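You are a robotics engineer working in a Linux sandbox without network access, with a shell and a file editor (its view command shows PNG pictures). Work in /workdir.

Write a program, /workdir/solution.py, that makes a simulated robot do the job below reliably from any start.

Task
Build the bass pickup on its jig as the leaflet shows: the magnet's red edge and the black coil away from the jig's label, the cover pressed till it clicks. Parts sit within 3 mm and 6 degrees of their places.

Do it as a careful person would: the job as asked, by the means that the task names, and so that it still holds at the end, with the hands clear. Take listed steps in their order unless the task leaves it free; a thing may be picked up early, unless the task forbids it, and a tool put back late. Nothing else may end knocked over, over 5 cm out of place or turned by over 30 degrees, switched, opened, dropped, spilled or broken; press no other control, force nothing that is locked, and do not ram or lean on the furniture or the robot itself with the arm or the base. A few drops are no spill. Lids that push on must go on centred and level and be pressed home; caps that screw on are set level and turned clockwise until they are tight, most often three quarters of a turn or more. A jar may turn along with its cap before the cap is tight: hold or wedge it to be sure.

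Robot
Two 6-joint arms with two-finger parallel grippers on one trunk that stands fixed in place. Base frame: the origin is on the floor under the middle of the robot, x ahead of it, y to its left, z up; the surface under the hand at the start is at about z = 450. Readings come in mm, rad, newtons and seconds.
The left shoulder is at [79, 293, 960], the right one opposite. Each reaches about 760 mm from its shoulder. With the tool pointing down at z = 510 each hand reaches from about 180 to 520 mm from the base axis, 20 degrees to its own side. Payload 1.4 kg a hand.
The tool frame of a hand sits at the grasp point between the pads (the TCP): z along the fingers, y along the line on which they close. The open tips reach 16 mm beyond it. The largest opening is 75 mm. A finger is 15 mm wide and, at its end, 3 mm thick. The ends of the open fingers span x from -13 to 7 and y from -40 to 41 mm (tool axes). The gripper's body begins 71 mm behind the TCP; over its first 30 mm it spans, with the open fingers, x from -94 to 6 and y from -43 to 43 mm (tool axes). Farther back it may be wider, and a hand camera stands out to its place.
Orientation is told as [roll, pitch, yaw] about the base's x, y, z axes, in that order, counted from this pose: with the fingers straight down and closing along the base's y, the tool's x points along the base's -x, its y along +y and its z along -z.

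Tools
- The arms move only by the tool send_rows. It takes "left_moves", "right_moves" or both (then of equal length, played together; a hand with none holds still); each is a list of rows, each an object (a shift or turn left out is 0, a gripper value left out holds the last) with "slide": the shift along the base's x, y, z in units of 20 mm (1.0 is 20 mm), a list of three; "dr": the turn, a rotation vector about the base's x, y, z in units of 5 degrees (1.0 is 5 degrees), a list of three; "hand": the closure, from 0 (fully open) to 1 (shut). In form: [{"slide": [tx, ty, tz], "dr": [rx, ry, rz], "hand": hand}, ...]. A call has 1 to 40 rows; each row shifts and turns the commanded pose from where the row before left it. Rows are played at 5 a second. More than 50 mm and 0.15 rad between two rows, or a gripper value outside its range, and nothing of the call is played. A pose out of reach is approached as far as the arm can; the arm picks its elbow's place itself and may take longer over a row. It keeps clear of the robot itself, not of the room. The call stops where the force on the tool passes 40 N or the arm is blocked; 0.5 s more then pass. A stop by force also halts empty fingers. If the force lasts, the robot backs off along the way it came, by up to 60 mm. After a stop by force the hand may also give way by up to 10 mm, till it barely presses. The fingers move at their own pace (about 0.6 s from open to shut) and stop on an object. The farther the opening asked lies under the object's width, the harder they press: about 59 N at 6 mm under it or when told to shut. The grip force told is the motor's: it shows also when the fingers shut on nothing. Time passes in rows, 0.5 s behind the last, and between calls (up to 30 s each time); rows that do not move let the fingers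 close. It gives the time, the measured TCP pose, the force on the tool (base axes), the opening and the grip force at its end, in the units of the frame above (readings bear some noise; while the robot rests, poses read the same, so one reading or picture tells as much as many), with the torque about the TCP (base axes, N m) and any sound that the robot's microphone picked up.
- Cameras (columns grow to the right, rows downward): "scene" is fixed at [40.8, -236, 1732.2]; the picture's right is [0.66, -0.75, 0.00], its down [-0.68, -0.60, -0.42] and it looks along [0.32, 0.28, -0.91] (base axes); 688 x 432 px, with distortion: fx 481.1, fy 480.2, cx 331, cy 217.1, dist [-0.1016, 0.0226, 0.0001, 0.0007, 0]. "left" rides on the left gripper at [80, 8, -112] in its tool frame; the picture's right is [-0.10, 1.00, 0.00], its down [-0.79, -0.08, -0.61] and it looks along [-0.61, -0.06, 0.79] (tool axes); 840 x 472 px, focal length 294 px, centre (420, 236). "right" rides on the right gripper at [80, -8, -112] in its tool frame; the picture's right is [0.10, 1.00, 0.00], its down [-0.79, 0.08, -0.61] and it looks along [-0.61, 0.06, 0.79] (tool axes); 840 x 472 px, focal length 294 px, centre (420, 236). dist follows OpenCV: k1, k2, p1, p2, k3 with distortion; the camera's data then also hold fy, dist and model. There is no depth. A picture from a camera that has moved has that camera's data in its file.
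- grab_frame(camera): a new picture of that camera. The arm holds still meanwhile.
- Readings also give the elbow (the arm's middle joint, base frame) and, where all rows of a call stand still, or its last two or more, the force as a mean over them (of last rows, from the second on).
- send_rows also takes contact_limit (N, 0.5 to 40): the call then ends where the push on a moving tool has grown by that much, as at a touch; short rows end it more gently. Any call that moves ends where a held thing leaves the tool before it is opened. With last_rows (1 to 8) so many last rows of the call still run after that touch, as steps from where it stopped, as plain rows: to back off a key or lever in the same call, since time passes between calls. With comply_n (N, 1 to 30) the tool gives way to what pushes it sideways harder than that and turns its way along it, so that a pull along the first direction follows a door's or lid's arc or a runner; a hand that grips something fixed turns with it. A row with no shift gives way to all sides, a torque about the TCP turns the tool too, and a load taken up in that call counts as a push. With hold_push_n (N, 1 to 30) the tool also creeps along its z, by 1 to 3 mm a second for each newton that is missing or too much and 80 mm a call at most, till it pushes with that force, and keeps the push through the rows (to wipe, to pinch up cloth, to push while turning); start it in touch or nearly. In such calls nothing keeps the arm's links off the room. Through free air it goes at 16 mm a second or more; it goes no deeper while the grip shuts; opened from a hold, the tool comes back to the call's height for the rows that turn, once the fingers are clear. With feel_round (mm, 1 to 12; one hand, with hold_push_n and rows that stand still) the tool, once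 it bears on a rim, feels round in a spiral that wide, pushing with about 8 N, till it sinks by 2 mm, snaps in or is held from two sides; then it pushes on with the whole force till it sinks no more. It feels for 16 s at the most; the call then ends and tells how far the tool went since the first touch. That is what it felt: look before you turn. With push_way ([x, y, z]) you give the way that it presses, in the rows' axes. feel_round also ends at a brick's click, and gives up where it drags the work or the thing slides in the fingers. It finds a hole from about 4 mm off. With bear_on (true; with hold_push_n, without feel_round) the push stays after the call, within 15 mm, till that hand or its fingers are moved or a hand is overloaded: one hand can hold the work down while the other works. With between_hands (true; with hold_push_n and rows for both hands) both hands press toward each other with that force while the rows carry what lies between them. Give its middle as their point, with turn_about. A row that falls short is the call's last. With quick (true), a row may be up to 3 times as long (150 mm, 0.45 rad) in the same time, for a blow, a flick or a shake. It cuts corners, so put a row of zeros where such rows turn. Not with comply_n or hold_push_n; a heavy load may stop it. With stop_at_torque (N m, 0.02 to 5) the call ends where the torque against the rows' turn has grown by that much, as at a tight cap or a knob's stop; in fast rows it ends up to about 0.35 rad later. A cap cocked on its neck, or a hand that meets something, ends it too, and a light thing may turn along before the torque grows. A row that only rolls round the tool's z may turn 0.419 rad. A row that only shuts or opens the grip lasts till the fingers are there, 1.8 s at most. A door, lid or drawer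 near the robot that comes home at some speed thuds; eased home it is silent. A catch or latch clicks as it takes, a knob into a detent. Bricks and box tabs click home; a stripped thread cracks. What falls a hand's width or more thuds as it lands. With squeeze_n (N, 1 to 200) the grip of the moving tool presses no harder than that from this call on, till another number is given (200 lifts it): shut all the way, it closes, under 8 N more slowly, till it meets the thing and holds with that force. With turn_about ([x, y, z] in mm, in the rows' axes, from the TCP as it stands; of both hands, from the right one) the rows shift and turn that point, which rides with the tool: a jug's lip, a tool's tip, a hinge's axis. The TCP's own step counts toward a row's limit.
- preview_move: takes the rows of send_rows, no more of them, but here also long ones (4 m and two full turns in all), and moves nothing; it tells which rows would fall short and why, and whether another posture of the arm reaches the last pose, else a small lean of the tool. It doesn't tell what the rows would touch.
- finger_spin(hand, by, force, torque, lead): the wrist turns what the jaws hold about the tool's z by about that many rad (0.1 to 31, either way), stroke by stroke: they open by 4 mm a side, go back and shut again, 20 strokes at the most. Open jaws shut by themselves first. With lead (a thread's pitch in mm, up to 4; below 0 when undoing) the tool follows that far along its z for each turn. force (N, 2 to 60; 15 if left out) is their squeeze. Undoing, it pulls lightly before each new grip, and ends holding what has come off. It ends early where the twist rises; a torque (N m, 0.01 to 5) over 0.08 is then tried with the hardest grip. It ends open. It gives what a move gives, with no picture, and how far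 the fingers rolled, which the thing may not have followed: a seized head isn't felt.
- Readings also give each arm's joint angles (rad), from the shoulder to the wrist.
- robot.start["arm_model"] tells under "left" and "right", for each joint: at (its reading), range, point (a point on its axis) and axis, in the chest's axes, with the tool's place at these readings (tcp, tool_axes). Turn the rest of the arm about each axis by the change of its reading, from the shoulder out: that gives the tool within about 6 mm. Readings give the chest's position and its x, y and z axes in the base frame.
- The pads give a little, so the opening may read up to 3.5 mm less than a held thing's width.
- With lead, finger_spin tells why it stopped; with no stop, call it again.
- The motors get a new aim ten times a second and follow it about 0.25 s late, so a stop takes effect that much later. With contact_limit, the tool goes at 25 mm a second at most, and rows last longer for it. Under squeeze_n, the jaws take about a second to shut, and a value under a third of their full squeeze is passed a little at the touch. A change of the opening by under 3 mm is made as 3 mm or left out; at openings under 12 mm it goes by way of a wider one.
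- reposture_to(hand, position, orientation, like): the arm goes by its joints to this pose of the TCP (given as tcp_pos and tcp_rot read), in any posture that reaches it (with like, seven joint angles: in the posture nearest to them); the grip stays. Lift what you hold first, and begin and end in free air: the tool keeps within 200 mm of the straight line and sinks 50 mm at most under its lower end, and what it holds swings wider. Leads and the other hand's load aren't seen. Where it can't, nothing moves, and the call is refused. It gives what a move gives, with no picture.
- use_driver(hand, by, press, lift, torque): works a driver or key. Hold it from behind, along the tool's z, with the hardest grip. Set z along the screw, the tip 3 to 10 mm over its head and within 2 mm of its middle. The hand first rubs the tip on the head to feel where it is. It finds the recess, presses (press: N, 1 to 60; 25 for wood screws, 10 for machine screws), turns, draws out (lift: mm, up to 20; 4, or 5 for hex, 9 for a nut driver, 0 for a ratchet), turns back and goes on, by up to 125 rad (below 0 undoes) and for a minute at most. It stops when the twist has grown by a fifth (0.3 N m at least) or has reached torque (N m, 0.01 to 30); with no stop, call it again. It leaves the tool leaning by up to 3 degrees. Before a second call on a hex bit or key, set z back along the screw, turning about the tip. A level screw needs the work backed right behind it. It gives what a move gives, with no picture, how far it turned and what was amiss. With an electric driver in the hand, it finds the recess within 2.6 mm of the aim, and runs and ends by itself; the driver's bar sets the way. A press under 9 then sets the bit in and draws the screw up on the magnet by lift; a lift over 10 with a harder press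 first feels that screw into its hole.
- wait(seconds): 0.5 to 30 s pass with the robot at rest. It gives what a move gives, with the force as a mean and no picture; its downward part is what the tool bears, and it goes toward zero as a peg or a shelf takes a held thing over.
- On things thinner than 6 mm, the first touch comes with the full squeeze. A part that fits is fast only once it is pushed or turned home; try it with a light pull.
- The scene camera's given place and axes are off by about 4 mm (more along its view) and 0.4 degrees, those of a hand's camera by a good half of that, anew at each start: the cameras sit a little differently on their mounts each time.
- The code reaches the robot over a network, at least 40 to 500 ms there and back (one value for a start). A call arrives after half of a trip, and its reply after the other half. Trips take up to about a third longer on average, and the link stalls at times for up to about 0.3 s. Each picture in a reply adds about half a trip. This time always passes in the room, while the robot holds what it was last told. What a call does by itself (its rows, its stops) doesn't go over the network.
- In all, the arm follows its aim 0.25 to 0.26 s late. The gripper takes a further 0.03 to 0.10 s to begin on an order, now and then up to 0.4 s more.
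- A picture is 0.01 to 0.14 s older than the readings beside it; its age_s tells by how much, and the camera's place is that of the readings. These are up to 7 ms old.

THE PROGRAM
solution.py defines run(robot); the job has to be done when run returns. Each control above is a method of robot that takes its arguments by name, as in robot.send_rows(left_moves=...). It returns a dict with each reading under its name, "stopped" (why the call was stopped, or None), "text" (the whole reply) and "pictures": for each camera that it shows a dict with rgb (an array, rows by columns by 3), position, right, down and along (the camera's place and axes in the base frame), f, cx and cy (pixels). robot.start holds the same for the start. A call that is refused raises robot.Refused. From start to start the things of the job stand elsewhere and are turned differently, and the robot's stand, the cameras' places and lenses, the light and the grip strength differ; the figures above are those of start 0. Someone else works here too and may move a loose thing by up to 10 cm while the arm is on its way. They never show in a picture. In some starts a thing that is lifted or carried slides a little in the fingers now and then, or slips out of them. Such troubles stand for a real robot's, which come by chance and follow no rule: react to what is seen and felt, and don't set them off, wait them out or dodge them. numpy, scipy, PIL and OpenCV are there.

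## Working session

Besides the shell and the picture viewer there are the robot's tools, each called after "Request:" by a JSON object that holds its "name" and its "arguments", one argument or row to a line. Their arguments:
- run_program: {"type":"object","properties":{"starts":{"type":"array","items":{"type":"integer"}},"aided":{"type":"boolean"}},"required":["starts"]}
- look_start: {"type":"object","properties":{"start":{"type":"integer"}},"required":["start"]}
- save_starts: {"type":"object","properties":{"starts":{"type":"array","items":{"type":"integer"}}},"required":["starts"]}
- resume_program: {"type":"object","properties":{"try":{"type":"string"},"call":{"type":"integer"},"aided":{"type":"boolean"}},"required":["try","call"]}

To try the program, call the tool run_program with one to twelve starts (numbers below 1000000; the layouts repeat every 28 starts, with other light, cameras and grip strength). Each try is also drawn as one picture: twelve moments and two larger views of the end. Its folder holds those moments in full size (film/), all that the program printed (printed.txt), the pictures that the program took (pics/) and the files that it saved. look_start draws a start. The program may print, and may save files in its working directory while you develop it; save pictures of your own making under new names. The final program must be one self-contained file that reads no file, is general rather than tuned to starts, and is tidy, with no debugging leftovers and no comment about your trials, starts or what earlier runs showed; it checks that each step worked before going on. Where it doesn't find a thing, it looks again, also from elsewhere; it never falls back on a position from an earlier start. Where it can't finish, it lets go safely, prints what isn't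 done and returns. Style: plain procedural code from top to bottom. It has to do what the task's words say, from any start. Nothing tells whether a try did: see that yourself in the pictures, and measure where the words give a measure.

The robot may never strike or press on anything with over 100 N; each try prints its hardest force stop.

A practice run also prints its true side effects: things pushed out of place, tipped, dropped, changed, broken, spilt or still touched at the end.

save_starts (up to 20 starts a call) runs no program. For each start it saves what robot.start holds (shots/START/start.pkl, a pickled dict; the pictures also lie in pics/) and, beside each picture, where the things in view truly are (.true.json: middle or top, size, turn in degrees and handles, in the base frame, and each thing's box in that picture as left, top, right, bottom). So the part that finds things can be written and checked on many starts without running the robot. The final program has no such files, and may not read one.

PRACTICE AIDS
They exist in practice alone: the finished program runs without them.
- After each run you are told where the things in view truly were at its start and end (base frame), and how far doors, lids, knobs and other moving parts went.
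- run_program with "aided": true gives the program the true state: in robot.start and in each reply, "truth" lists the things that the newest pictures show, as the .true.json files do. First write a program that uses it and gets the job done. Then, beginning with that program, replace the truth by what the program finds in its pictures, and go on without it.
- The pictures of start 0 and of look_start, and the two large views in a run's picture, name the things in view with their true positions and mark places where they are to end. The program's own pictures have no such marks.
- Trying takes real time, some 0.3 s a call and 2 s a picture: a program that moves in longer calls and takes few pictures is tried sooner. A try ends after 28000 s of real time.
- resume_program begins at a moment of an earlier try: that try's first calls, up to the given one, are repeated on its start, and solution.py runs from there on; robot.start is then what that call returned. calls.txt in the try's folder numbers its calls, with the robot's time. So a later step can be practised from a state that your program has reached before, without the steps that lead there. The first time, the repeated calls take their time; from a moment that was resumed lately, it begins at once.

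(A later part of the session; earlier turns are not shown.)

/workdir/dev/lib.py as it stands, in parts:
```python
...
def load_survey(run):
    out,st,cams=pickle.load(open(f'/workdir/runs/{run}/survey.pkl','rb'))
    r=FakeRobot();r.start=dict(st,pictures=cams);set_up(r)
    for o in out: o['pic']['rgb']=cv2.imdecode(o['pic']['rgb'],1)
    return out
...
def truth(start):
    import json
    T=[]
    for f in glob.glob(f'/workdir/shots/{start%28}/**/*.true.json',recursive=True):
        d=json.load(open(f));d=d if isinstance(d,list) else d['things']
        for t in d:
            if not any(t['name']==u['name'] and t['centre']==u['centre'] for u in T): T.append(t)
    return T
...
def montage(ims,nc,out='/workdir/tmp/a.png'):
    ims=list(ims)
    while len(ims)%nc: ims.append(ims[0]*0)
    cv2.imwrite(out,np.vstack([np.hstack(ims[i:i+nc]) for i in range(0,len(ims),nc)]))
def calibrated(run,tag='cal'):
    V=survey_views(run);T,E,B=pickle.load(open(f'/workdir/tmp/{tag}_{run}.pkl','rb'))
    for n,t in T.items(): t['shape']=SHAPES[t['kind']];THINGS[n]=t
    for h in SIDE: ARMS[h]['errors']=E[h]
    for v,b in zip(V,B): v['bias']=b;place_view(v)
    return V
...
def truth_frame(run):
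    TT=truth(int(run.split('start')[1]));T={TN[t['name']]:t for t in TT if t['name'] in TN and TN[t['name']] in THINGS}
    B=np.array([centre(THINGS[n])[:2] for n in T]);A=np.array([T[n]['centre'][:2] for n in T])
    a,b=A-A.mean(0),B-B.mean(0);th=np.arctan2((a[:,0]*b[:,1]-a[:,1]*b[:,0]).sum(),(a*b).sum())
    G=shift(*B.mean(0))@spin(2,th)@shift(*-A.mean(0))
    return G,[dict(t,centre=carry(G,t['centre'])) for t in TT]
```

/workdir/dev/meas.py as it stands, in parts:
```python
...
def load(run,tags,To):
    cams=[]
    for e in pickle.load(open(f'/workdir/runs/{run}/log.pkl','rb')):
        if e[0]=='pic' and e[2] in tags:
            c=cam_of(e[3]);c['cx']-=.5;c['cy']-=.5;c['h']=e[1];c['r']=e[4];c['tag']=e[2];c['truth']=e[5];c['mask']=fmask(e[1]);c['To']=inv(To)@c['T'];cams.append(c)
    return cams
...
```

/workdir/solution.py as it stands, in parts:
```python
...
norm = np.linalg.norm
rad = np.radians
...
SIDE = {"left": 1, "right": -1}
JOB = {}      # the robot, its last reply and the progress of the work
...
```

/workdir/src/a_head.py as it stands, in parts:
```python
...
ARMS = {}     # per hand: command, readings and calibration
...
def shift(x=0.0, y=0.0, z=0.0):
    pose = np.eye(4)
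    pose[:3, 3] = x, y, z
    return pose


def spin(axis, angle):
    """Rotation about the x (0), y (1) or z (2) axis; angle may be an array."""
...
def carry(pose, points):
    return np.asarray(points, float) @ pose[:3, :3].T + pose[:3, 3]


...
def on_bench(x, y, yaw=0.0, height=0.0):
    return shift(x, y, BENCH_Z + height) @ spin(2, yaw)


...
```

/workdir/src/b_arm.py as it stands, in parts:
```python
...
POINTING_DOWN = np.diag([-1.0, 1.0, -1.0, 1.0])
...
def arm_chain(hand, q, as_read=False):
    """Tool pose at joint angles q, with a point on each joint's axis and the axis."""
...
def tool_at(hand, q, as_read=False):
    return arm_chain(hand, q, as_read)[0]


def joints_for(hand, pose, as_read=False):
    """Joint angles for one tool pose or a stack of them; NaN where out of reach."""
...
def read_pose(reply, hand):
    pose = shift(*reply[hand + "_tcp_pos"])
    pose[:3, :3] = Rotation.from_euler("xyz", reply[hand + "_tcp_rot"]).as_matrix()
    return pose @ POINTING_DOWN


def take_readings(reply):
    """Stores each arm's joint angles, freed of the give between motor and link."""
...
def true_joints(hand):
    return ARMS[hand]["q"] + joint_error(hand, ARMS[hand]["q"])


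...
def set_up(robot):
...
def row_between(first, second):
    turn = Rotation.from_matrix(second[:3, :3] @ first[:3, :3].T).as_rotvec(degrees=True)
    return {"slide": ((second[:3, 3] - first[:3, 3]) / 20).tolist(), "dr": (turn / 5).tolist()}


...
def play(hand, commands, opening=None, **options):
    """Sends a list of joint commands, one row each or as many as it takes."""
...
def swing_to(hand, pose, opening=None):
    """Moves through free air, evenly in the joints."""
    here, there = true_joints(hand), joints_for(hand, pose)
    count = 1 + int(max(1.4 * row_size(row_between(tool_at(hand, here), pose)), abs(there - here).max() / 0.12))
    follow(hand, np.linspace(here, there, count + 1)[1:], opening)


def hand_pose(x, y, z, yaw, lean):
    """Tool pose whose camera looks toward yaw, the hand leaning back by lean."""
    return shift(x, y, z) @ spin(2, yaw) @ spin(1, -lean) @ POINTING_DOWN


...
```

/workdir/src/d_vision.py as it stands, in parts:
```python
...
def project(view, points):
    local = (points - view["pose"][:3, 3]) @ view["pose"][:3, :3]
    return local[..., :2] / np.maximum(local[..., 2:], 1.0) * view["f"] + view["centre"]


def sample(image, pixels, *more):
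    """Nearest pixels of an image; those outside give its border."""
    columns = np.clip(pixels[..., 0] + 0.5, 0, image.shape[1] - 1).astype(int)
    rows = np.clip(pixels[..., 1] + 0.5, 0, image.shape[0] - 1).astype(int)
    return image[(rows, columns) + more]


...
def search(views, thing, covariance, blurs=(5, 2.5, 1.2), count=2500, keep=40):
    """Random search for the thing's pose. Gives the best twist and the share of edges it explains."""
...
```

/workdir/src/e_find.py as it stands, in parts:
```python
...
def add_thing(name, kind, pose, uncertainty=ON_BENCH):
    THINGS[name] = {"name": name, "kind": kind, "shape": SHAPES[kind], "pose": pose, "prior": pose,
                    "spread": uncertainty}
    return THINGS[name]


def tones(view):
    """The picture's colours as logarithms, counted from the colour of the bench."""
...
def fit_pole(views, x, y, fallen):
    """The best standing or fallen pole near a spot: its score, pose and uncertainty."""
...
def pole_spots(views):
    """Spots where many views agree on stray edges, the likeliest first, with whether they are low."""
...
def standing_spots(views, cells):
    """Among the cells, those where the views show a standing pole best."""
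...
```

View /workdir/start0/pics/000_scene.png

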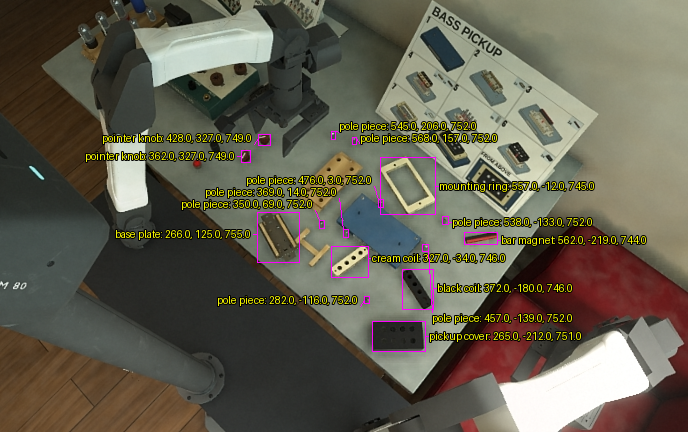

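```bash
cd /workdir && cat tmp/t.py; ls runs/011_start21 runs/011_start21/film; cat runs/011_start21/calls.txt | head -20; python -c "
exec(open('dev/lib.py').read())
for t in truth(0): print(t)
"
```

```text
import sys;sys.path.insert(0,'dev')
from lib import *
ims=[]
for run in ['010_start0','011_start1','011_start16','011_start21','011_start12']:
    V=calibrated(run,'parts');
    if THINGS['rest']['score'][0]<.5: del THINGS['rest']
    adjust(V,list(THINGS.values()),(3,2,1.5),calibrate=True);save_cal(run,V,'parts2')
    G,T=truth_frame(run);P=np.array([t['centre'] for t in T if t['name']=='pole piece'])
    t0=time.time();S=pole_spots(V);cells=JOB['votes',23]>.012;S2=standing_spots(V,cells);print(run,len(S),cells.sum(),time.time()-t0)
    im=np.dstack([JOB['sv']*.2,JOB['votes',7],JOB['votes',23]])*2500;im=cv2.resize(np.clip(im,0,255).astype(np.uint8),None,fx=1.6,fy=1.6)
    for p in P: cv2.circle(im,(int((p[1]+340)*.8),int((p[0]-150)*.8)),12,(255,255,0))
    ims.append(im[::-1,::-1])
    print([(k,round(float(s[0]),3),int(s[3])) for k,s in enumerate(S) if norm(P[:,:2]-s[1:3],axis=1).min()<6])
    print([(round(float(s[0]),2),round(float(norm(P[:,:2]-s[1:3],axis=1).min()),1),round(float(fit_pole(V,s[1],s[2],False)[0]),2)) for s in S2[:13]])
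montage(ims,3)
runs/011_start21:
calls.txt
film
film.png
pics
printed.txt
solution.py
survey.pkl

runs/011_start21/film:
00_0s.png
01_12s.png
02_17s.png
03_30s.png
04_46s.png
05_52s.png
06_66s.png
07_71s.png
08_84s.png
09_99s.png
10_106s.png
11_114s.png
1 3.2 s send_rows
2 6.2 s send_rows
3 8.9 s send_rows
4 9.0 s grab_frame
5 11.6 s send_rows
6 11.7 s grab_frame
7 14.1 s send_rows
8 14.1 s grab_frame
9 17.0 s send_rows
10 17.1 s grab_frame
11 20.0 s send_rows
12 20.0 s grab_frame
13 22.7 s send_rows
14 22.8 s grab_frame
15 27.2 s send_rows
16 27.3 s grab_frame
17 30.2 s send_rows
18 30.2 s grab_frame
19 33.1 s send_rows
20 33.2 s grab_frame
{'name': 'base plate', 'centre': [266.0, 125.0, 755.0], 'size': [128.0, 56.0, 19.0], 'yaw': 70.0, 'tilt': 5, 'foot_top_z': [739.0, 770.0], 'box': [257, 212, 299, 262]}
{'name': 'bar magnet', 'centre': [562.0, -219.0, 744.0], 'size': [72.0, 13.0, 8.0], 'yaw': 142.0, 'tilt': 0, 'foot_top_z': [740.0, 748.0], 'box': [464, 232, 497, 244]}
{'name': 'black coil', 'centre': [372.0, -180.0, 746.0], 'size': [90.0, 23.0, 12.0], 'yaw': 70.0, 'tilt': 0, 'foot_top_z': [740.0, 752.0], 'box': [402, 269, 433, 309]}
{'name': 'cream coil', 'centre': [327.0, -34.0, 746.0], 'size': [90.0, 23.0, 12.0], 'yaw': -12.0, 'tilt': 0, 'foot_top_z': [740.0, 752.0], 'box': [331, 246, 368, 277]}
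{'name': 'pole piece', 'centre': [282.0, -116.0, 752.0], 'size': [10.0, 10.0, 25.0], 'yaw': -86.0, 'tilt': 0, 'foot_top_z': [740.0, 765.0], 'box': [364, 296, 369, 303]}
{'name': 'pole piece', 'centre': [457.0, -139.0, 752.0], 'size': [10.0, 10.0, 25.0], 'yaw': 16.0, 'tilt': 0, 'foot_top_z': [740.0, 765.0], 'box': [422, 244, 428, 251]}
{'name': 'pole piece', 'centre': [350.0, 69.0, 752.0], 'size': [10.0, 10.0, 25.0], 'yaw': -130.0, 'tilt': 0, 'foot_top_z': [740.0, 765.0], 'box': [319, 220, 324, 228]}
{'name': 'pole piece', 'centre': [545.0, 206.0, 752.0], 'size': [10.0, 10.0, 25.0], 'yaw': -77.0, 'tilt': 0, 'foot_top_z': [740.0, 765.0], 'box': [331, 131, 335, 139]}
{'name': 'pole piece', 'centre': [538.0, -133.0, 752.0], 'size': [10.0, 10.0, 25.0], 'yaw': -82.0, 'tilt': 0, 'foot_top_z': [740.0, 765.0], 'box': [442, 216, 448, 224]}
{'name': 'pole piece', 'centre': [568.0, 157.0, 752.0], 'size': [10.0, 10.0, 25.0], 'yaw': 148.0, 'tilt': 0, 'foot_top_z': [740.0, 765.0], 'box': [352, 137, 356, 144]}
{'name': 'pole piece', 'centre': [369.0, 14.0, 752.0], 'size': [10.0, 10.0, 25.0], 'yaw': 178.0, 'tilt': 0, 'foot_top_z': [740.0, 765.0], 'box': [343, 229, 348, 237]}
{'name': 'pole piece', 'centre': [476.0, 3.0, 752.0], 'size': [10.0, 10.0, 25.0], 'yaw': -59.0, 'tilt': 0, 'foot_top_z': [740.0, 765.0], 'box': [378, 199, 383, 207]}
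{'name': 'mounting ring', 'centre': [557.0, -12.0, 745.0], 'size': [132.0, 74.0, 11.0], 'yaw': 68.0, 'tilt': 0, 'foot_top_z': [740.0, 751.0], 'box': [380, 157, 435, 214]}
{'name': 'pickup cover', 'centre': [265.0, -212.0, 751.0], 'size': [100.0, 56.0, 23.0], 'yaw': -48.0, 'tilt': 0, 'foot_top_z': [740.0, 763.0], 'box': [372, 321, 425, 351]}
{'name': 'pointer knob', 'centre': [362.0, 327.0, 749.0], 'size': [22.0, 28.0, 19.0], 'yaw': -70.0, 'tilt': 0, 'foot_top_z': [740.0, 759.0], 'box': [241, 150, 250, 162]}
{'name': 'pointer knob', 'centre': [428.0, 327.0, 749.0], 'size': [22.0, 28.0, 19.0], 'yaw': -125.0, 'tilt': 0, 'foot_top_z': [740.0, 759.0], 'box': [258, 134, 270, 145]}
```

```bash
cd /workdir && cat > tmp/t.py <<'EOF'
import sys;sys.path.insert(0,'dev')
from lib import *
ims=[]
for run in ['010_start0','011_start1','011_start16','011_start21','011_start12']:
    V=calibrated(run,'parts2');
    G=np.stack(np.meshgrid(np.arange(850,120,-1.4),np.arange(560,-400,-1.4),[740.],indexing='ij'),-1)[:,:,0]
    A=0;W=1e-9
    for v in V:
        p=project(v,G).astype(np.float32);w=sample(v['free'],p)*(200/norm(G-v['pose'][:3,3],axis=2))**6*((G-v['pose'][:3,3])@v['pose'][:3,2]>0)
        A=A+w[...,None]*cv2.remap(tones(v),p[...,0],p[...,1],1);W=W+w
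    im=np.clip(np.exp(A/W[...,None])*135-10,0,255).astype(np.uint8)[...,::-1].copy()
    for x in range(200,850,100):
        for y in range(-400,560,100): cv2.circle(im,(int((560-y)/1.4),int((850-x)/1.4)),2,(255,0,255),-1)
    ims.append(im)
montage(ims,3)
EOF
python tmp/t.py
```

```text
(no output)
```

View /workdir/tmp/a.png

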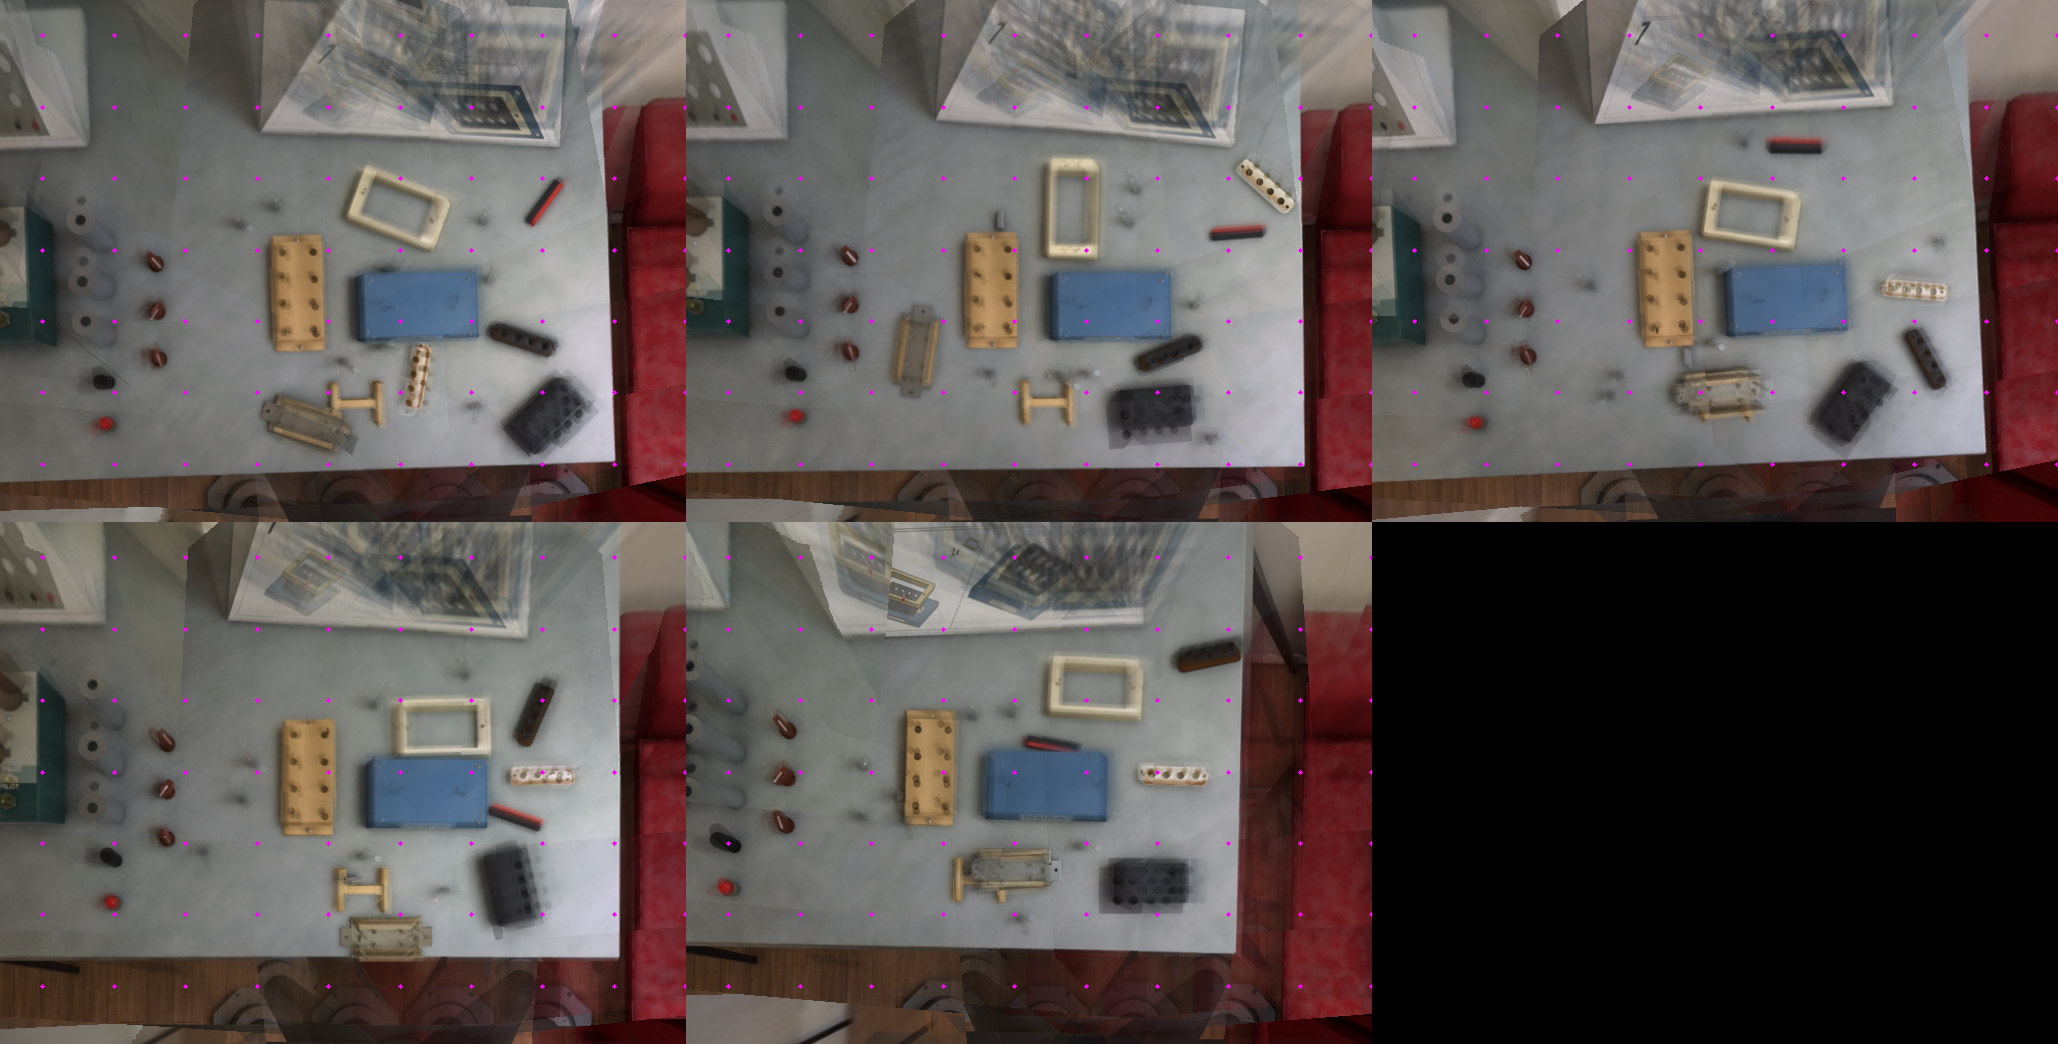

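```bash
cd /workdir && cat > tmp/t.py <<'EOF'
import sys;sys.path.insert(0,'dev')
from lib import *
# leaflet lean
for run,x0,yaw in (('010_start0',655,-2.5),('011_start16',688,3.5),('011_start21',697,-3.3)):
    V=calibrated(run,'parts2');out=[]
    for lean in (5,10,15,20,25,30,35,40):
        P=on_bench(x0,0,rad(yaw))@spin(1,rad(lean));G=carry(P,np.stack(np.meshgrid([0.],np.arange(-150,150,2),np.arange(10,90,2),indexing='ij'),-1)[0])
        I=[];W=[]
        for v in V:
            p=project(v,G).astype(np.float32);W.append(sample(v['free'],p));I.append(cv2.remap(cv2.GaussianBlur(tones(v)[...,1],(0,0),2),p[...,0],p[...,1],1))
        I=np.array(I);W=np.array(W);m=(I*W).sum(0)/(W.sum(0)+1e-9);out.append(np.sqrt((W*(I-m)**2).sum()/W.sum()))
    print(run,np.array(out)*100)
# fallen poles
for run in ['011_start1','011_start16','011_start21','010_start0']:
    V=calibrated(run,'parts2');G,T=truth_frame(run);P=[t for t in T if t['name']=='pole piece'];C=np.array([t['centre'] for t in P])
    print(run,[(t['centre'].round(),t['tilt'],t['yaw']) for t in P if t['tilt']>5])
    S=pole_spots(V);S2=standing_spots(V,JOB['votes',23]>.012);k=0
    for s in S2[:12]:
        sc,pose,u=fit_pole(V,s[1],s[2],False)
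        if sc>.3 and norm(C[:,:2]-pose[:2,3],axis=1).min()<3: k+=1;add_thing(f'pole{k}','pole',pose,u)
    t0=time.time();S=pole_spots(V)
    for s in [s for s in S if s[3]][:10]:
        sc,pose,u=fit_pole(V,s[1],s[2],True);c=carry(pose,[0,0,12.5])
        print('  ',k,round(float(s[0]),3),round(float(sc),2),c.round(1),'d',norm(C-c,axis=1).min().round(1),'tilt',np.degrees(np.arccos(pose[2,2])).round())
    print(time.time()-t0)
EOF
python tmp/t.py
```

```text
010_start0 [28.13 26.01 22.73 17.77 10.9  14.64 21.56 25.78]
011_start16 [29.55 27.37 24.3  19.52 12.13 10.33 18.55 24.04]
011_start21 [29.23 26.4  22.6  16.75 10.39 15.94 22.63 26.9 ]
011_start1 [(array([540., 121., 745.]), 90, 90.0)]
   7 0.104 0.31 [538.9 121.  743.8] d 1.9 tilt 92.0
   7 0.1 -0.08 [369.  136.2 745.5] d 42.3 tilt 80.0
   7 0.099 0.28 [542.2 122.  740. ] d 5.5 tilt 93.0
   7 0.082 -0.08 [438.3 172.1 751. ] d 114.5 tilt 90.0
   7 0.079 -0.08 [368.9 152.8 745.8] d 46.1 tilt 74.0
   7 0.076 0.42 [682.4 199.8 747.9] d 162.7 tilt 97.0
   7 0.075 -0.08 [355.8 325.3 752. ] d 193.1 tilt 86.0
   7 0.075 0.2 [443.5 395.1 745.9] d 285.6 tilt 67.0
   7 0.073 -0.08 [489.5 335.  747.6] d 220.3 tilt 65.0
   7 0.073 0.25 [508.3 396.3 745.6] d 277.5 tilt 100.0
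7.684438467025757
011_start16 [(array([350., 119., 745.]), 90, 92.0)]
   7 0.1 0.23 [371.3 143.9 745.5] d 32.5 tilt 77.0
   7 0.098 -0.08 [277.4  34.7 746. ] d 106.5 tilt 83.0
   7 0.098 -0.08 [277.1  34.9 746.2] d 106.6 tilt 89.0
   7 0.089 -0.08 [272.3 100.2 739. ] d 80.5 tilt 91.0
   7 0.082 -0.08 [369.1 166.9 746.3] d 51.3 tilt 73.0
   7 0.078 0.23 [373.3 406.6 744.1] d 171.6 tilt 68.0
   7 0.077 0.38 [351.7 119.8 744.2] d 1.7 tilt 90.0
   7 0.076 0.14 [435.  409.9 744.9] d 158.4 tilt 95.0
   7 0.075 0.22 [ 356.3 -191.8  749.1] d 159.9 tilt 80.0
   7 0.074 -0.08 [ 372.4 -182.8  750.3] d 147.5 tilt 95.0
7.759078025817871
011_start21 [(array([351.,  71., 749.]), 64, 4.0)]
   7 0.111 0.49 [350.6  70.9 749.1] d 0.2 tilt 65.0
   7 0.109 -0.08 [416.6 133.  746.3] d 88.4 tilt 89.0
   7 0.089 -0.08 [416.4 151.2 746.1] d 81.2 tilt 75.0
   7 0.083 0.24 [429.9 394.1 743.8] d 127.5 tilt 106.0
   7 0.077 -0.08 [410.6 335.2 749.3] d 65.3 tilt 70.0
   7 0.076 -0.08 [416.8 107.1 745.4] d 65.6 tilt 87.0
   7 0.076 0.16 [440.5 382.5 747.6] d 120.6 tilt 77.0
   7 0.076 -0.08 [417.  145.4 745.2] d 85.9 tilt 79.0
   7 0.076 -0.08 [407.4 329.  746.2] d 58.6 tilt 99.0
   7 0.074 0.21 [285.3  65.9 744. ] d 65.8 tilt 76.0
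7.360330581665039
010_start0 []
   8 0.105 -0.08 [364.6 143.6 744.2] d 68.8 tilt 75.0
   8 0.09 -0.08 [254.9 410.2 748.9] d 336.4 tilt 64.0
   8 0.086 -0.08 [345.3 330.3 742.3] d 217.6 tilt 97.0
   8 0.085 -0.08 [481.6 336.6 742.5] d 126.2 tilt 110.0
   8 0.085 -0.08 [347.4 334.1 752.2] d 217.4 tilt 92.0
   8 0.084 -0.08 [480.  343.7 747.5] d 133.0 tilt 84.0
   8 0.084 -0.08 [482.1 348.5 745.9] d 136.7 tilt 69.0
   8 0.084 -0.08 [481.5 348.6 745.1] d 137.1 tilt 75.0
   8 0.083 0.21 [371.  402.2 744.3] d 242.9 tilt 69.0
   8 0.082 -0.08 [289.3 160.5 745.2] d 98.6 tilt 106.0
7.437958240509033
```

```bash
cd /workdir && cat > tmp/t.py <<'EOF'
import sys;sys.path.insert(0,'dev')
from lib import *
for run in ['010_start0','011_start1','011_start16','011_start21','011_start12']:
    out=load_survey(run)
    for h in SIDE:
        X=[];Y=[]
        for o in out:
            if o['hand']!=h: continue
            r=o['reply'];q=joints_for(h,read_pose(r,h),True);T,P,A=arm_chain(h,q,True)
            J=np.c_[np.cross(A,T[:3,3]-P)/1000,A];tau=J@np.r_[r[h+'_wrist_force'],r[h+'_wrist_torque']]
            X.append(o['cmd']-q);Y.append(-tau)
        X=np.array(X);Y=np.array(Y);s=[np.polyfit(X[:,j],Y[:,j],1) for j in range(6)]
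        print(run,h,np.array(s)[:,0],np.array(s)[:,1],np.array([np.std(Y[:,j]-np.polyval(s[j],X[:,j])) for j in range(6)]),np.degrees(X.std(0)))
print(out[3]['reply']['text']);print(out[3]['reply'].keys())
EOF
python tmp/t.py; cat dev/ex.py | head -50
```

```text
010_start0 left [ 23.98  19.5   37.78 -28.17  -0.19  18.73] [-0.   -0.   -0.29 -0.12  0.02 -0.11] [0.14 0.68 1.01 0.49 0.09 0.14] [0.21 0.37 0.59 1.36 0.19 0.24]
010_start0 right [  8.26 -36.63  39.7  -64.33  11.49  10.24] [ 0.08 -0.32 -0.24 -0.3  -0.12 -0.02] [0.26 0.33 0.59 0.46 0.07 0.06] [0.21 0.36 0.6  0.28 0.28 0.33]
011_start1 left [ 34.67 -47.53  15.62 -14.09   0.64   0.34] [ 0.05 -0.2  -0.17 -0.12  0.04 -0.03] [0.19 0.47 0.88 0.64 0.11 0.09] [0.23 0.33 0.89 0.48 0.16 0.22]
011_start1 right [ 5.55 12.13  2.7  -4.91  5.3   4.74] [-0.   -0.1  -0.16 -0.05 -0.02 -0.01] [0.14 0.34 0.57 0.38 0.07 0.05] [0.22 0.46 0.81 0.56 0.16 0.2 ]
011_start16 left [ 32.14 -32.24  67.59  28.64   4.36   2.87] [ 0.02 -0.15  0.09 -0.06  0.02 -0.02] [0.21 0.25 0.28 0.52 0.09 0.08] [0.19 0.47 0.47 0.44 0.16 0.35]
011_start16 right [26.   20.09 58.81 -0.62  0.15  3.52] [ 0.08 -0.2  -0.07 -0.22 -0.04  0.01] [0.12 0.38 0.36 0.33 0.08 0.07] [0.16 0.28 0.4  0.3  0.22 0.13]
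011_start21 left [ 33.66 -17.25  45.71 -30.19   3.65   3.55] [ 0.12  0.01  0.21  0.07  0.04 -0.01] [0.17 0.24 0.27 0.17 0.07 0.04] [0.13 0.22 0.32 0.43 0.19 0.26]
011_start21 right [ 18.22 -23.94  11.67  -3.9   16.39   6.65] [ 0.02 -0.39 -0.26 -0.15 -0.09 -0.01] [0.17 0.43 0.6  0.41 0.08 0.06] [0.15 0.22 0.4  0.25 0.13 0.39]
011_start12 left [  4.26 -25.39  44.99 -58.67 -10.02  15.87] [ 0.11 -0.47 -0.48 -0.43  0.12 -0.03] [0.12 0.28 0.46 0.34 0.07 0.05] [0.17 0.4  0.4  0.27 0.14 0.17]
011_start12 right [29.21 -6.14 22.21 -7.5  -4.05  7.32] [-0.05 -0.26 -0.21 -0.1   0.04 -0.02] [0.23 0.3  0.44 0.38 0.12 0.05] [0.2  0.36 0.21 0.29 0.16 0.39]
time_s: 18.9
left_tcp_pos: [379.2, 291.5, 881.5]
left_tcp_rot: [0.007, 0.089, 0.002]
left_wrist_force: [1.7, -0.5, -0.1]
left_wrist_torque: [0.01, 0.04, 0.07]
left_opening: 0.0
left_grasp_force: 40.9
left_joint angles: [0.024, 0.489, 0.0, 1.628, 1.112, 1.574, 0.028]
left_elbow: [203.9, 296.1, 1193.0]
right_tcp_pos: [259.8, -421.3, 971.1]
right_tcp_rot: [-0.012, -0.008, -0.003]
right_wrist_force: [-0.4, 0.7, 0.2]
right_wrist_torque: [-0.02, -0.02, -0.01]
right_opening: 75.0
right_grasp_force: 0.1
right_joint angles: [-0.457, -0.01, 0.0, 1.869, 1.269, 1.578, -0.454]
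right_elbow: [75.0, -308.0, 1224.1]
left joints allow a turn about the tool's z of: [2.094, -2.094]
chest position: [-0.0, 0.2, 959.9]
chest axes: [[1.0, 0.0, 0.0], [0.0, 1.0, 0.0], [0.0, 0.0, 1.0]]
dict_keys(['stopped', 'text', 'time_s', 'left_tcp_pos', 'left_tcp_rot', 'left_wrist_force', 'left_wrist_torque', 'left_opening', 'left_grasp_force', 'left_joint angles', 'left_elbow', 'right_tcp_pos', 'right_tcp_rot', 'right_wrist_force', 'right_wrist_torque', 'right_opening', 'right_grasp_force', 'right_joint angles', 'right_elbow', "left joints allow a turn about the tool's z of", 'chest position', 'chest axes'])
import pickle,time
LOG=[]
S={}
def init(robot):
    S['robot']=robot;S['last']=robot.start
    S['cmd']={h:read_pose(robot.start,h) for h in BASE}
def row(A,B):
    return {'slide':[float(v) for v in (B[:3,3]-A[:3,3])/20],'dr':[float(v) for v in np.degrees(Rot.from_matrix(B[:3,:3]@A[:3,:3].T).as_rotvec())/5]}
def goq(h,q,hand=None,rest=2,step=35,pr=True,**kw):
    A=S['cmd'][h];q0=ik(h,A);B=fk(h,q)
    n=1
    while True:
        Ts=[A]+[fk(h,q0+(q-q0)*(k+1)/n) for k in range(n)]
        rows=[row(a,b) for a,b in zip(Ts,Ts[1:])]
        if max(max(np.linalg.norm(r['slide'])*20/step,np.radians(np.linalg.norm(r['dr'])*5)/.13) for r in rows)<=1: break
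        n+=1
    if hand is not None: rows[0]['hand']=hand
    r=S['robot'].send_rows(**{h+'_moves':rows+[{}]*rest},**kw)
    S['cmd'][h]=B;S['last']=r
    qm=ik(h,read_pose(r,h))
    LOG.append(('move',h,q,{k:v for k,v in r.items() if k!='pictures'}))
    if pr: print(h,np.round(B[:3,3]),'dp',np.round(read_pose(r,h)[:3,3]-B[:3,3],1),'dq',np.round(np.degrees(qm-q),2),'F',r[h+'_wrist_force'],r['stopped'],[l for l in r['text'].split('\n') if not l.startswith(('left','right','chest','time'))])
    return r
def ori(yaw,tilt=0,az=None):
    az=yaw if az is None else az
    return rz(np.radians(az))@ry(-np.radians(tilt))@rz(np.radians(yaw-az))@DOWN
def go(h,p,R,**kw):
    q=ik(h,pose(p,R))
    if not ok(q,.02): print('NOREACH',h,p);return None
    return goq(h,q,**kw)
def pic(c,tag=''):
    r=S['robot'].grab_frame(camera=c)
    LOG.append(('pic',c,tag,r['pictures'][c],{k:v for k,v in S['last'].items() if k!='pictures'},r.get('truth')));return r
def look(h,tgt,yaw,tilt,dist,px=(420,130),tag=''):
    R=ori(yaw,tilt);sg=1 if h=='left' else -1
    Rc=np.array([[-.098*sg,.995,0],[-.788,-.077*sg,-.611],[-.608,-.06*sg,.792]]).T
    d=Rc@np.array([(px[0]-420)/293.5,(px[1]-236)/293.5,1]);d/=np.linalg.norm(d)
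    p=np.array(tgt)-R@(np.array([80,8*sg,-112])+d*dist)
    T=pose(p,R)
    low=min((T[:3,:3]@v+p)[2] for v in ([0,40,16],[0,-40,16],[-94,43,-71],[-94,-43,-71],[95,0,-112]))
    if low<785: print('LOW',tag,low);return
    if go(h,p,R): pic(h,tag)
def done(): pickle.dump(LOG,open('log.pkl','wb'))
```

```bash
cd /workdir && grep -rhi "short\|stop\|reach" runs/*/printed.txt | cut -c1-400 | sort | uniq -c | sort -rn | head; python - <<'EOF'
import pickle
L=pickle.load(open('/workdir/runs/006_start2/log.pkl','rb'))
for l in L:
    if l[0]=='pic': print(l[3].keys(), l[5] if l[5] is None else l[5][:1]);break
EOF
cat runs/003_start3/printed.txt | head -40 | cut -c1-300
```

```text
      1 dict_keys(['stopped', 'text', 'taken', 'truth', 'pictures'])
      1 NOREACH right [639.36319502  79.71425922 951.65150708]
      1 NOREACH right [625.55855982  87.76880487 874.53903846]
      1 NOREACH right [608.60767011  10.62895842 883.49836567]
      1 NOREACH right [573.41123339 113.83681479 862.9145609 ]
      1 NOREACH right [564.5653703   10.97204282 974.67383205]
      1 NOREACH right [558.72960256  82.36946517 886.52092804]
      1 NOREACH right [556.44890345  16.89052786 926.8849677 ]
      1 NOREACH right [554.01298863  75.22204417 881.69614417]
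      1 NOREACH right [549.83410991  91.73194131 899.19280199]
dict_keys(['position', 'right', 'down', 'along', 'f', 'cx', 'cy', 'age_s', 'rgb']) [{'name': 'base plate', 'centre': [325.0, 243.0, 749.0], 'size': [128.0, 56.0, 19.0], 'yaw': 46.0, 'tilt': 0, 'foot_top_z': [740.0, 759.0]}]cat: runs/003_start3/printed.txt: No such file or directory
```

```bash
cd /workdir && cat > tmp/main.py <<'EOF'
def extra(r): return [l for l in r['text'].split('\n') if not l.startswith(('left_','right_','chest','time'))]
def st(tag,r):
    h='left';q=joints_for(h,read_pose(r,h),True)
    print(tag,r['stopped'],r['time_s'],read_pose(r,h)[:3,3].round(1),'cmd',tool_at(h,ARMS[h]['command'],True)[:3,3].round(1),'F',r['left_wrist_force'],extra(r))
def run(robot):
    set_up(robot);h='left'
    swing_to(h,hand_pose(300,300,830,0,0),0);st('a',JOB['reply'])
    r=robot.preview_move(left_moves=[{'slide':[-5,-12,-3]},{'slide':[-2,0,0]},{'slide':[-2,0,0]},{'slide':[30,0,0]}]);print(r.keys(),r['text'])
    r=robot.send_rows(left_moves=[{'slide':[2,0,0]}]*10);st('short',r);print([k for k in r])
    r=robot.send_rows(left_moves=[{'slide':[-2,0,0]}]*5);st('back',r)
    T=hand_pose(300,290,830,0,0)
    def rep(T):
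        r=robot.reposture_to(hand=h,position=T[:3,3].tolist(),orientation=Rotation.from_matrix((T@POINTING_DOWN)[:3,:3]).as_euler('xyz').tolist())
        ARMS[h]['command']=joints_for(h,T,True);take_readings(r);st('rep',r);print(np.degrees(ARMS[h]['command']-ARMS[h]['q']).round(2))
    rep(T);rep(shift(z=2)@T)
    for d in (1,-1):
        swing_to(h,hand_pose(300+20*d,290+20*d,830+20*d,.1*d,.1*d),0);print((np.degrees(true_joints(h)-joints_for(h,hand_pose(300+20*d,290+20*d,830+20*d,.1*d,.1*d)))).round(2))
    swing_to(h,hand_pose(260,290,775,0,0),0)
    for k in range(7):
        play(h,[joints_for(h,hand_pose(260,290,755-15*k,0,0),True)]*3);st(k,JOB['reply']);print(np.degrees(ARMS[h]['command']-ARMS[h]['q']).round(2),JOB['reply']['left_wrist_torque'])
        if JOB['reply']['stopped']: break
    r=robot.send_rows(left_moves=[{}]*3);st('still',r)
    swing_to(h,hand_pose(260,290,800,0,0),0);st('up',JOB['reply'])
    rep(hand_pose(260,290,780,0,0))
    r=robot.send_rows(left_moves=[{'slide':[0,0,-.5]}]*8,contact_limit=5);st('contact',r)
    r=robot.send_rows(left_moves=[{}]*20,hold_push_n=20);st('push',r)
    r=robot.send_rows(left_moves=[{}]*5);st('still',r)
    r=robot.send_rows(left_moves=[{'slide':[0,0,1]}]*4);st('up80',r)
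EOF
cat src/a_head.py src/b_arm.py tmp/main.py > solution.py
```

```text
(no output)
```

Request:
{"name": "run_program", "arguments": {
  "starts": [0]
}}

```text
start 0: the program ran to its end; ended at 37 s after 23 calls; force stops 0; side effects: none; picture: runs/012_start0/film.png
truly, at the start (base frame, mm): base plate middle [266.0, 125.0, 755.0], turned 70.0 degrees; bar magnet middle [562.0, -219.0, 744.0], turned 142.0 degrees; black coil middle [372.0, -180.0, 746.0], turned 70.0 degrees; cream coil middle [327.0, -34.0, 746.0], turned -12.0 degrees; pole piece middle [282.0, -116.0, 752.0], turned -86.0 degrees; pole piece middle [457.0, -139.0, 752.0], turned 16.0 degrees; pole piece middle [350.0, 69.0, 752.0], turned -130.0 degrees; pole piece middle [545.0, 206.0, 752.0], turned -77.0 degrees; pole piece middle [538.0, -133.0, 752.0], turned -82.0 degrees; pole piece middle [568.0, 157.0, 752.0], turned 148.0 degrees; pole piece middle [369.0, 14.0, 752.0], turned 178.0 degrees; pole piece middle [476.0, 3.0, 752.0], turned -59.0 degrees; mounting ring middle [557.0, -12.0, 745.0], turned 68.0 degrees; pickup cover middle [265.0, -212.0, 751.0], turned -48.0 degrees; pointer knob middle [362.0, 327.0, 749.0], turned -70.0 degrees; pointer knob middle [428.0, 327.0, 749.0], turned -125.0 degrees
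truly, at the end (base frame, mm): base plate middle [266.0, 125.0, 755.0], turned 70.0 degrees; bar magnet middle [562.0, -219.0, 744.0], turned 142.0 degrees; black coil middle [372.0, -180.0, 746.0], turned 70.0 degrees; cream coil middle [327.0, -34.0, 746.0], turned -12.0 degrees; pole piece middle [282.0, -116.0, 752.0], turned -86.0 degrees; pole piece middle [457.0, -139.0, 752.0], turned 16.0 degrees; pole piece middle [350.0, 69.0, 752.0], turned -130.0 degrees; pole piece middle [545.0, 206.0, 752.0], turned -77.0 degrees; pole piece middle [538.0, -133.0, 752.0], turned -82.0 degrees; pole piece middle [568.0, 157.0, 752.0], turned 148.0 degrees; pole piece middle [369.0, 14.0, 752.0], turned 178.0 degrees; pole piece middle [476.0, 3.0, 752.0], turned -59.0 degrees; mounting ring middle [557.0, -12.0, 745.0], turned 68.0 degrees; pickup cover middle [265.0, -212.0, 751.0], turned -48.0 degrees; pilot lens middle [273.0, 400.0, 750.0], turned -90.0 degrees; pointer knob middle [362.0, 327.0, 749.0], turned -70.0 degrees
would meet the robot's body; short by 16.0 mm and 0.0 rad)", "left joints allow a turn about the tool's z of: [2.269, -2.094]"]
[  0.66  15.15   0.83 -15.68  -0.02   0.47] [0.08, -0.06, -0.02]
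5 None 23.0 [263.1 287.7 753.8] cmd [260. 290. 680.] F [0.2, -1.5, 14.1] ["left hand out of reach, approached as far as the arm can: row 1 (row 1: the arm would meet the robot's body; short by 14.0 mm and 0.0 rad)", "left joints allow a turn about the tool's z of: [2.269, -2.094]"]
[  0.66  19.3    0.28 -19.28  -0.02   0.47] [0.06, -0.06, -0.03]
6 None 24.1 [263.1 287.7 753.8] cmd [260. 290. 665.] F [-0.2, -1.0, 13.5] ["left hand out of reach, approached as far as the arm can: row 1 (row 1: the arm would meet the robot's body; short by 15.0 mm and 0.0 rad)", "left joints allow a turn about the tool's z of: [2.269, -2.094]"]
[ 6.600e-01  2.347e+01 -5.200e-01 -2.265e+01 -2.000e-02  4.700e-01] [0.05, -0.04, -0.03]
still None 25.5 [263.1 287.7 753.8] cmd [260. 290. 665.] F [0.3, -0.7, 12.7] ["left joints allow a turn about the tool's z of: [2.269, -2.094]"]
up None 28.0 [265.  288.4 881.1] cmd [260.8 291.7 801.1] F [0.0, -0.1, 0.3] ["left joints allow a turn about the tool's z of: [2.269, -2.094]"]
rep None 29.2 [247.7 288.9 786. ] cmd [260. 290. 780.] F [1.0, -0.6, 0.8] []
[ 0.53  0.59  0.4  -4.2   0.04  0.28]
contact stopped in row 5 (left hand): the force on the tool changed by as much as was asked; the commanded pose now lies on the row's line, as far along as the tool got 31.8 [262.  287.8 754.8] cmd [260. 290. 780.] F [0.4, -0.3, 3.4] ["left hand out of reach, approached as far as the arm can: row 5 (row 5: the arm would meet the robot's body; short by 10.0 mm and 0.0 rad)", "left joints allow a turn about the tool's z of: [2.269, -2.094]", "stopped in row 5 (left hand): the force on the tool changed by as much as was asked; the commanded pose now lies on the row's line, as far along as the tool got"]
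push None 33.4 [262.2 287.6 753.2] cmd [260. 290. 780.] F [-2.1, 1.1, 18.8] ["left hand out of reach, approached as far as the arm can: row 3 (row 3: the arm would meet the robot's body; short by 0.0 mm and 0.0 rad)", "left joints allow a turn about the tool's z of: [2.269, -2.094]"]
still None 35.2 [262.2 287.6 753.2] cmd [260. 290. 780.] F [-1.8, 0.6, 18.9] ["left joints allow a turn about the tool's z of: [2.269, -2.094]"]
up80 None 36.9 [261.2 287.1 812.5] cmd [260. 290. 780.] F [-1.1, 0.4, -2.0] ["left joints allow a turn about the tool's z of: [2.269, -2.094]"]
```

```bash
cd /workdir && head -22 runs/012_start0/printed.txt | cut -c1-700 | sed 's/"left joints allow[^"]*"//'
```

```text
a None 2.8 [300.7 301.3 833.6] cmd [300.9 301.9 831.3] F [-1.0, 0.2, -0.9] []
dict_keys(['stopped', 'text', 'left hand would fall short', 'pictures']) left hand would fall short: row 2, 3, 4 (row 2: the arm would meet the robot's body; short by 9.0 mm and 0.0 rad; no clear posture reaches the last pose from here)
short None 5.2 [566.8 302.4 837.8] cmd [300.9 301.9 831.3] F [-2.9, 0.0, 1.0] ['left hand out of reach, approached as far as the arm can: row 6 (row 6: joint 4 at its end (1 is at the shoulder); short by 4.0 mm and 0.0 rad)', ]
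['stopped', 'text', 'time_s', 'left_tcp_pos', 'left_tcp_rot', 'left_wrist_force', 'left_wrist_torque', 'left_opening', 'left_grasp_force', 'left_joint angles', 'left_elbow', 'left hand out of reach, approached as far as the arm can', 'right_tcp_pos', 'right_tcp_rot', 'right_wrist_force', 'right_wrist_torque', 'right_opening', 'right_grasp_force', 'right_joint angles', 'right_elbow', , 'chest position', 'chest axes', 'pictures']
back None 7.2 [328.1 302.8 831.1] cmd [300.9 301.9 831.3] F [2.9, 0.5, -0.4] []
rep None 8.4 [294.3 292.8 828.9] cmd [300. 290. 830.] F [3.4, 1.2, -0.3] []
[-0.45 -1.3   0.77 -1.98 -0.25 -0.94]
rep None 9.5 [297.8 292.4 828.9] cmd [300. 290. 832.] F [3.6, 0.4, -1.2] []
[-0.45 -1.35  0.51 -0.65 -0.2  -0.69]
[-0.04 -0.87  0.06  0.27 -0.13  0.25]
[-0.17  0.38  0.1  -0.09  0.1  -0.19]
0 None 17.7 [262.3 288.  759.8] cmd [260. 290. 755.] F [0.6, -0.6, 1.4] []
[ 0.59  1.01  0.52 -1.23 -0.02  0.41] [0.0, 0.09, -0.01]
1 None 18.7 [263.1 287.7 753.8] cmd [260. 290. 740.] F [0.5, -0.6, 14.8] ["left hand out of reach, approached as far as the arm can: row 1 (row 1: the arm would meet the robot's body; short by 4.0 mm and 0.0 rad)", ]
[ 0.66  3.18  0.94 -3.82 -0.02  0.47] [-0.02, -0.13, 0.0]
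2 None 19.8 [263.1 287.7 753.8] cmd [260. 290. 725.] F [0.4, 0.4, 14.1] ["left hand out of reach, approached as far as the arm can: row 1 (row 1: the arm would meet the robot's body; short by 15.0 mm and 0.0 rad)", ]
[ 0.66  7.05  1.16 -7.92 -0.02  0.47] [0.04, -0.05, 0.0]
3 None 20.8 [263.1 287.7 753.8] cmd [260. 290. 710.] F [0.6, -1.7, 14.1] ["left hand out of reach, approached as far as the arm can: row 1 (row 1: the arm would meet the robot's body; short by 16.0 mm and 0.0 rad)", ]
[  0.66  11.06   1.12 -11.88  -0.02   0.47] [0.08, -0.04, 0.03]
4 None 21.9 [263.1 287.7 753.8] cmd [260. 290. 695.] F [0.4, -0.4, 13.9] ["left hand out of reach, approached as far as the arm can: row 1 (row 1: the arm would meet the robot's body; short by 16.0 mm and 0.0 rad)", ]
[  0.66  15.15   0.83 -15.68  -0.02   0.47] [0.08, -0.06, -0.02]
5 None 23.0 [263.1 287.7 753.8] cmd [260. 290. 680.] F [0.2, -1.5, 14.1] ["left hand out of reach, approached as far as the arm can: row 1 (row 1: the arm would meet the robot's body; short by 14.0 mm and 0.0 rad)", ]
```

```bash
cd /workdir && cat > tmp/main.py <<'EOF'
import re
def run(robot):
    set_up(robot);h='left'
    swing_to(h,hand_pose(380,200,830,0,0),0);A=tool_at(h,ARMS[h]['command'],True);out=[]
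    for z in (750,800,850):
      for y in (-50,100,300):
        for yaw in (-90,-45,0,90):
          for lean in (-30,0,30):
            if z>750 and (yaw==-45): continue
            B=hand_pose(370,y,z,rad(yaw),rad(lean));C=shift(-270)@B
            t=robot.preview_move(left_moves=[row_between(A,B),row_between(B,C)])['text']
            m=re.search(r"\(row (\d): (.*?); short by ([\d.]+)",t)
            out.append((z,y,yaw,lean)+((int(m[1]),m[2],100+float(m[3])) if m else (0,t,100)))
    import pickle;pickle.dump(out,open('out.pkl','wb'))
EOF
cat src/a_head.py src/b_arm.py tmp/main.py > solution.py
```

```text
(no output)
```

Request:
{"name": "run_program", "arguments": {
  "starts": [0]
}}

```text
start 0: the program ran to its end; ended at 35 s after 91 calls; force stops 0; side effects: none; picture: runs/013_start0/film.png
truly, at the start (base frame, mm): base plate middle [266.0, 125.0, 755.0], turned 70.0 degrees; bar magnet middle [562.0, -219.0, 744.0], turned 142.0 degrees; black coil middle [372.0, -180.0, 746.0], turned 70.0 degrees; cream coil middle [327.0, -34.0, 746.0], turned -12.0 degrees; pole piece middle [282.0, -116.0, 752.0], turned -86.0 degrees; pole piece middle [457.0, -139.0, 752.0], turned 16.0 degrees; pole piece middle [350.0, 69.0, 752.0], turned -130.0 degrees; pole piece middle [545.0, 206.0, 752.0], turned -77.0 degrees; pole piece middle [538.0, -133.0, 752.0], turned -82.0 degrees; pole piece middle [568.0, 157.0, 752.0], turned 148.0 degrees; pole piece middle [369.0, 14.0, 752.0], turned 178.0 degrees; pole piece middle [476.0, 3.0, 752.0], turned -59.0 degrees; mounting ring middle [557.0, -12.0, 745.0], turned 68.0 degrees; pickup cover middle [265.0, -212.0, 751.0], turned -48.0 degrees; pointer knob middle [362.0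, 327.0, 749.0], turned -70.0 degrees; pointer knob middle [428.0, 327.0, 749.0], turned -125.0 degrees
truly, at the end (base frame, mm): base plate middle [266.0, 125.0, 755.0], turned 70.0 degrees; bar magnet middle [562.0, -219.0, 744.0], turned 142.0 degrees; black coil middle [372.0, -180.0, 746.0], turned 70.0 degrees; cream coil middle [327.0, -34.0, 746.0], turned -12.0 degrees; pole piece middle [282.0, -116.0, 752.0], turned -86.0 degrees; pole piece middle [457.0, -139.0, 752.0], turned 16.0 degrees; pole piece middle [350.0, 69.0, 752.0], turned -130.0 degrees; pole piece middle [545.0, 206.0, 752.0], turned -77.0 degrees; pole piece middle [538.0, -133.0, 752.0], turned -82.0 degrees; pole piece middle [568.0, 157.0, 752.0], turned 148.0 degrees; pole piece middle [369.0, 14.0, 752.0], turned 178.0 degrees; pole piece middle [476.0, 3.0, 752.0], turned -59.0 degrees; mounting ring middle [557.0, -12.0, 745.0], turned 68.0 degrees; pickup cover middle [265.0, -212.0, 751.0], turned -48.0 degrees; pointer knob middle [362.0, 327.0, 749.0], turned -70.0 degrees; pointer knob middle [428.0, 327.0, 749.0], turned -125.0 degrees
```

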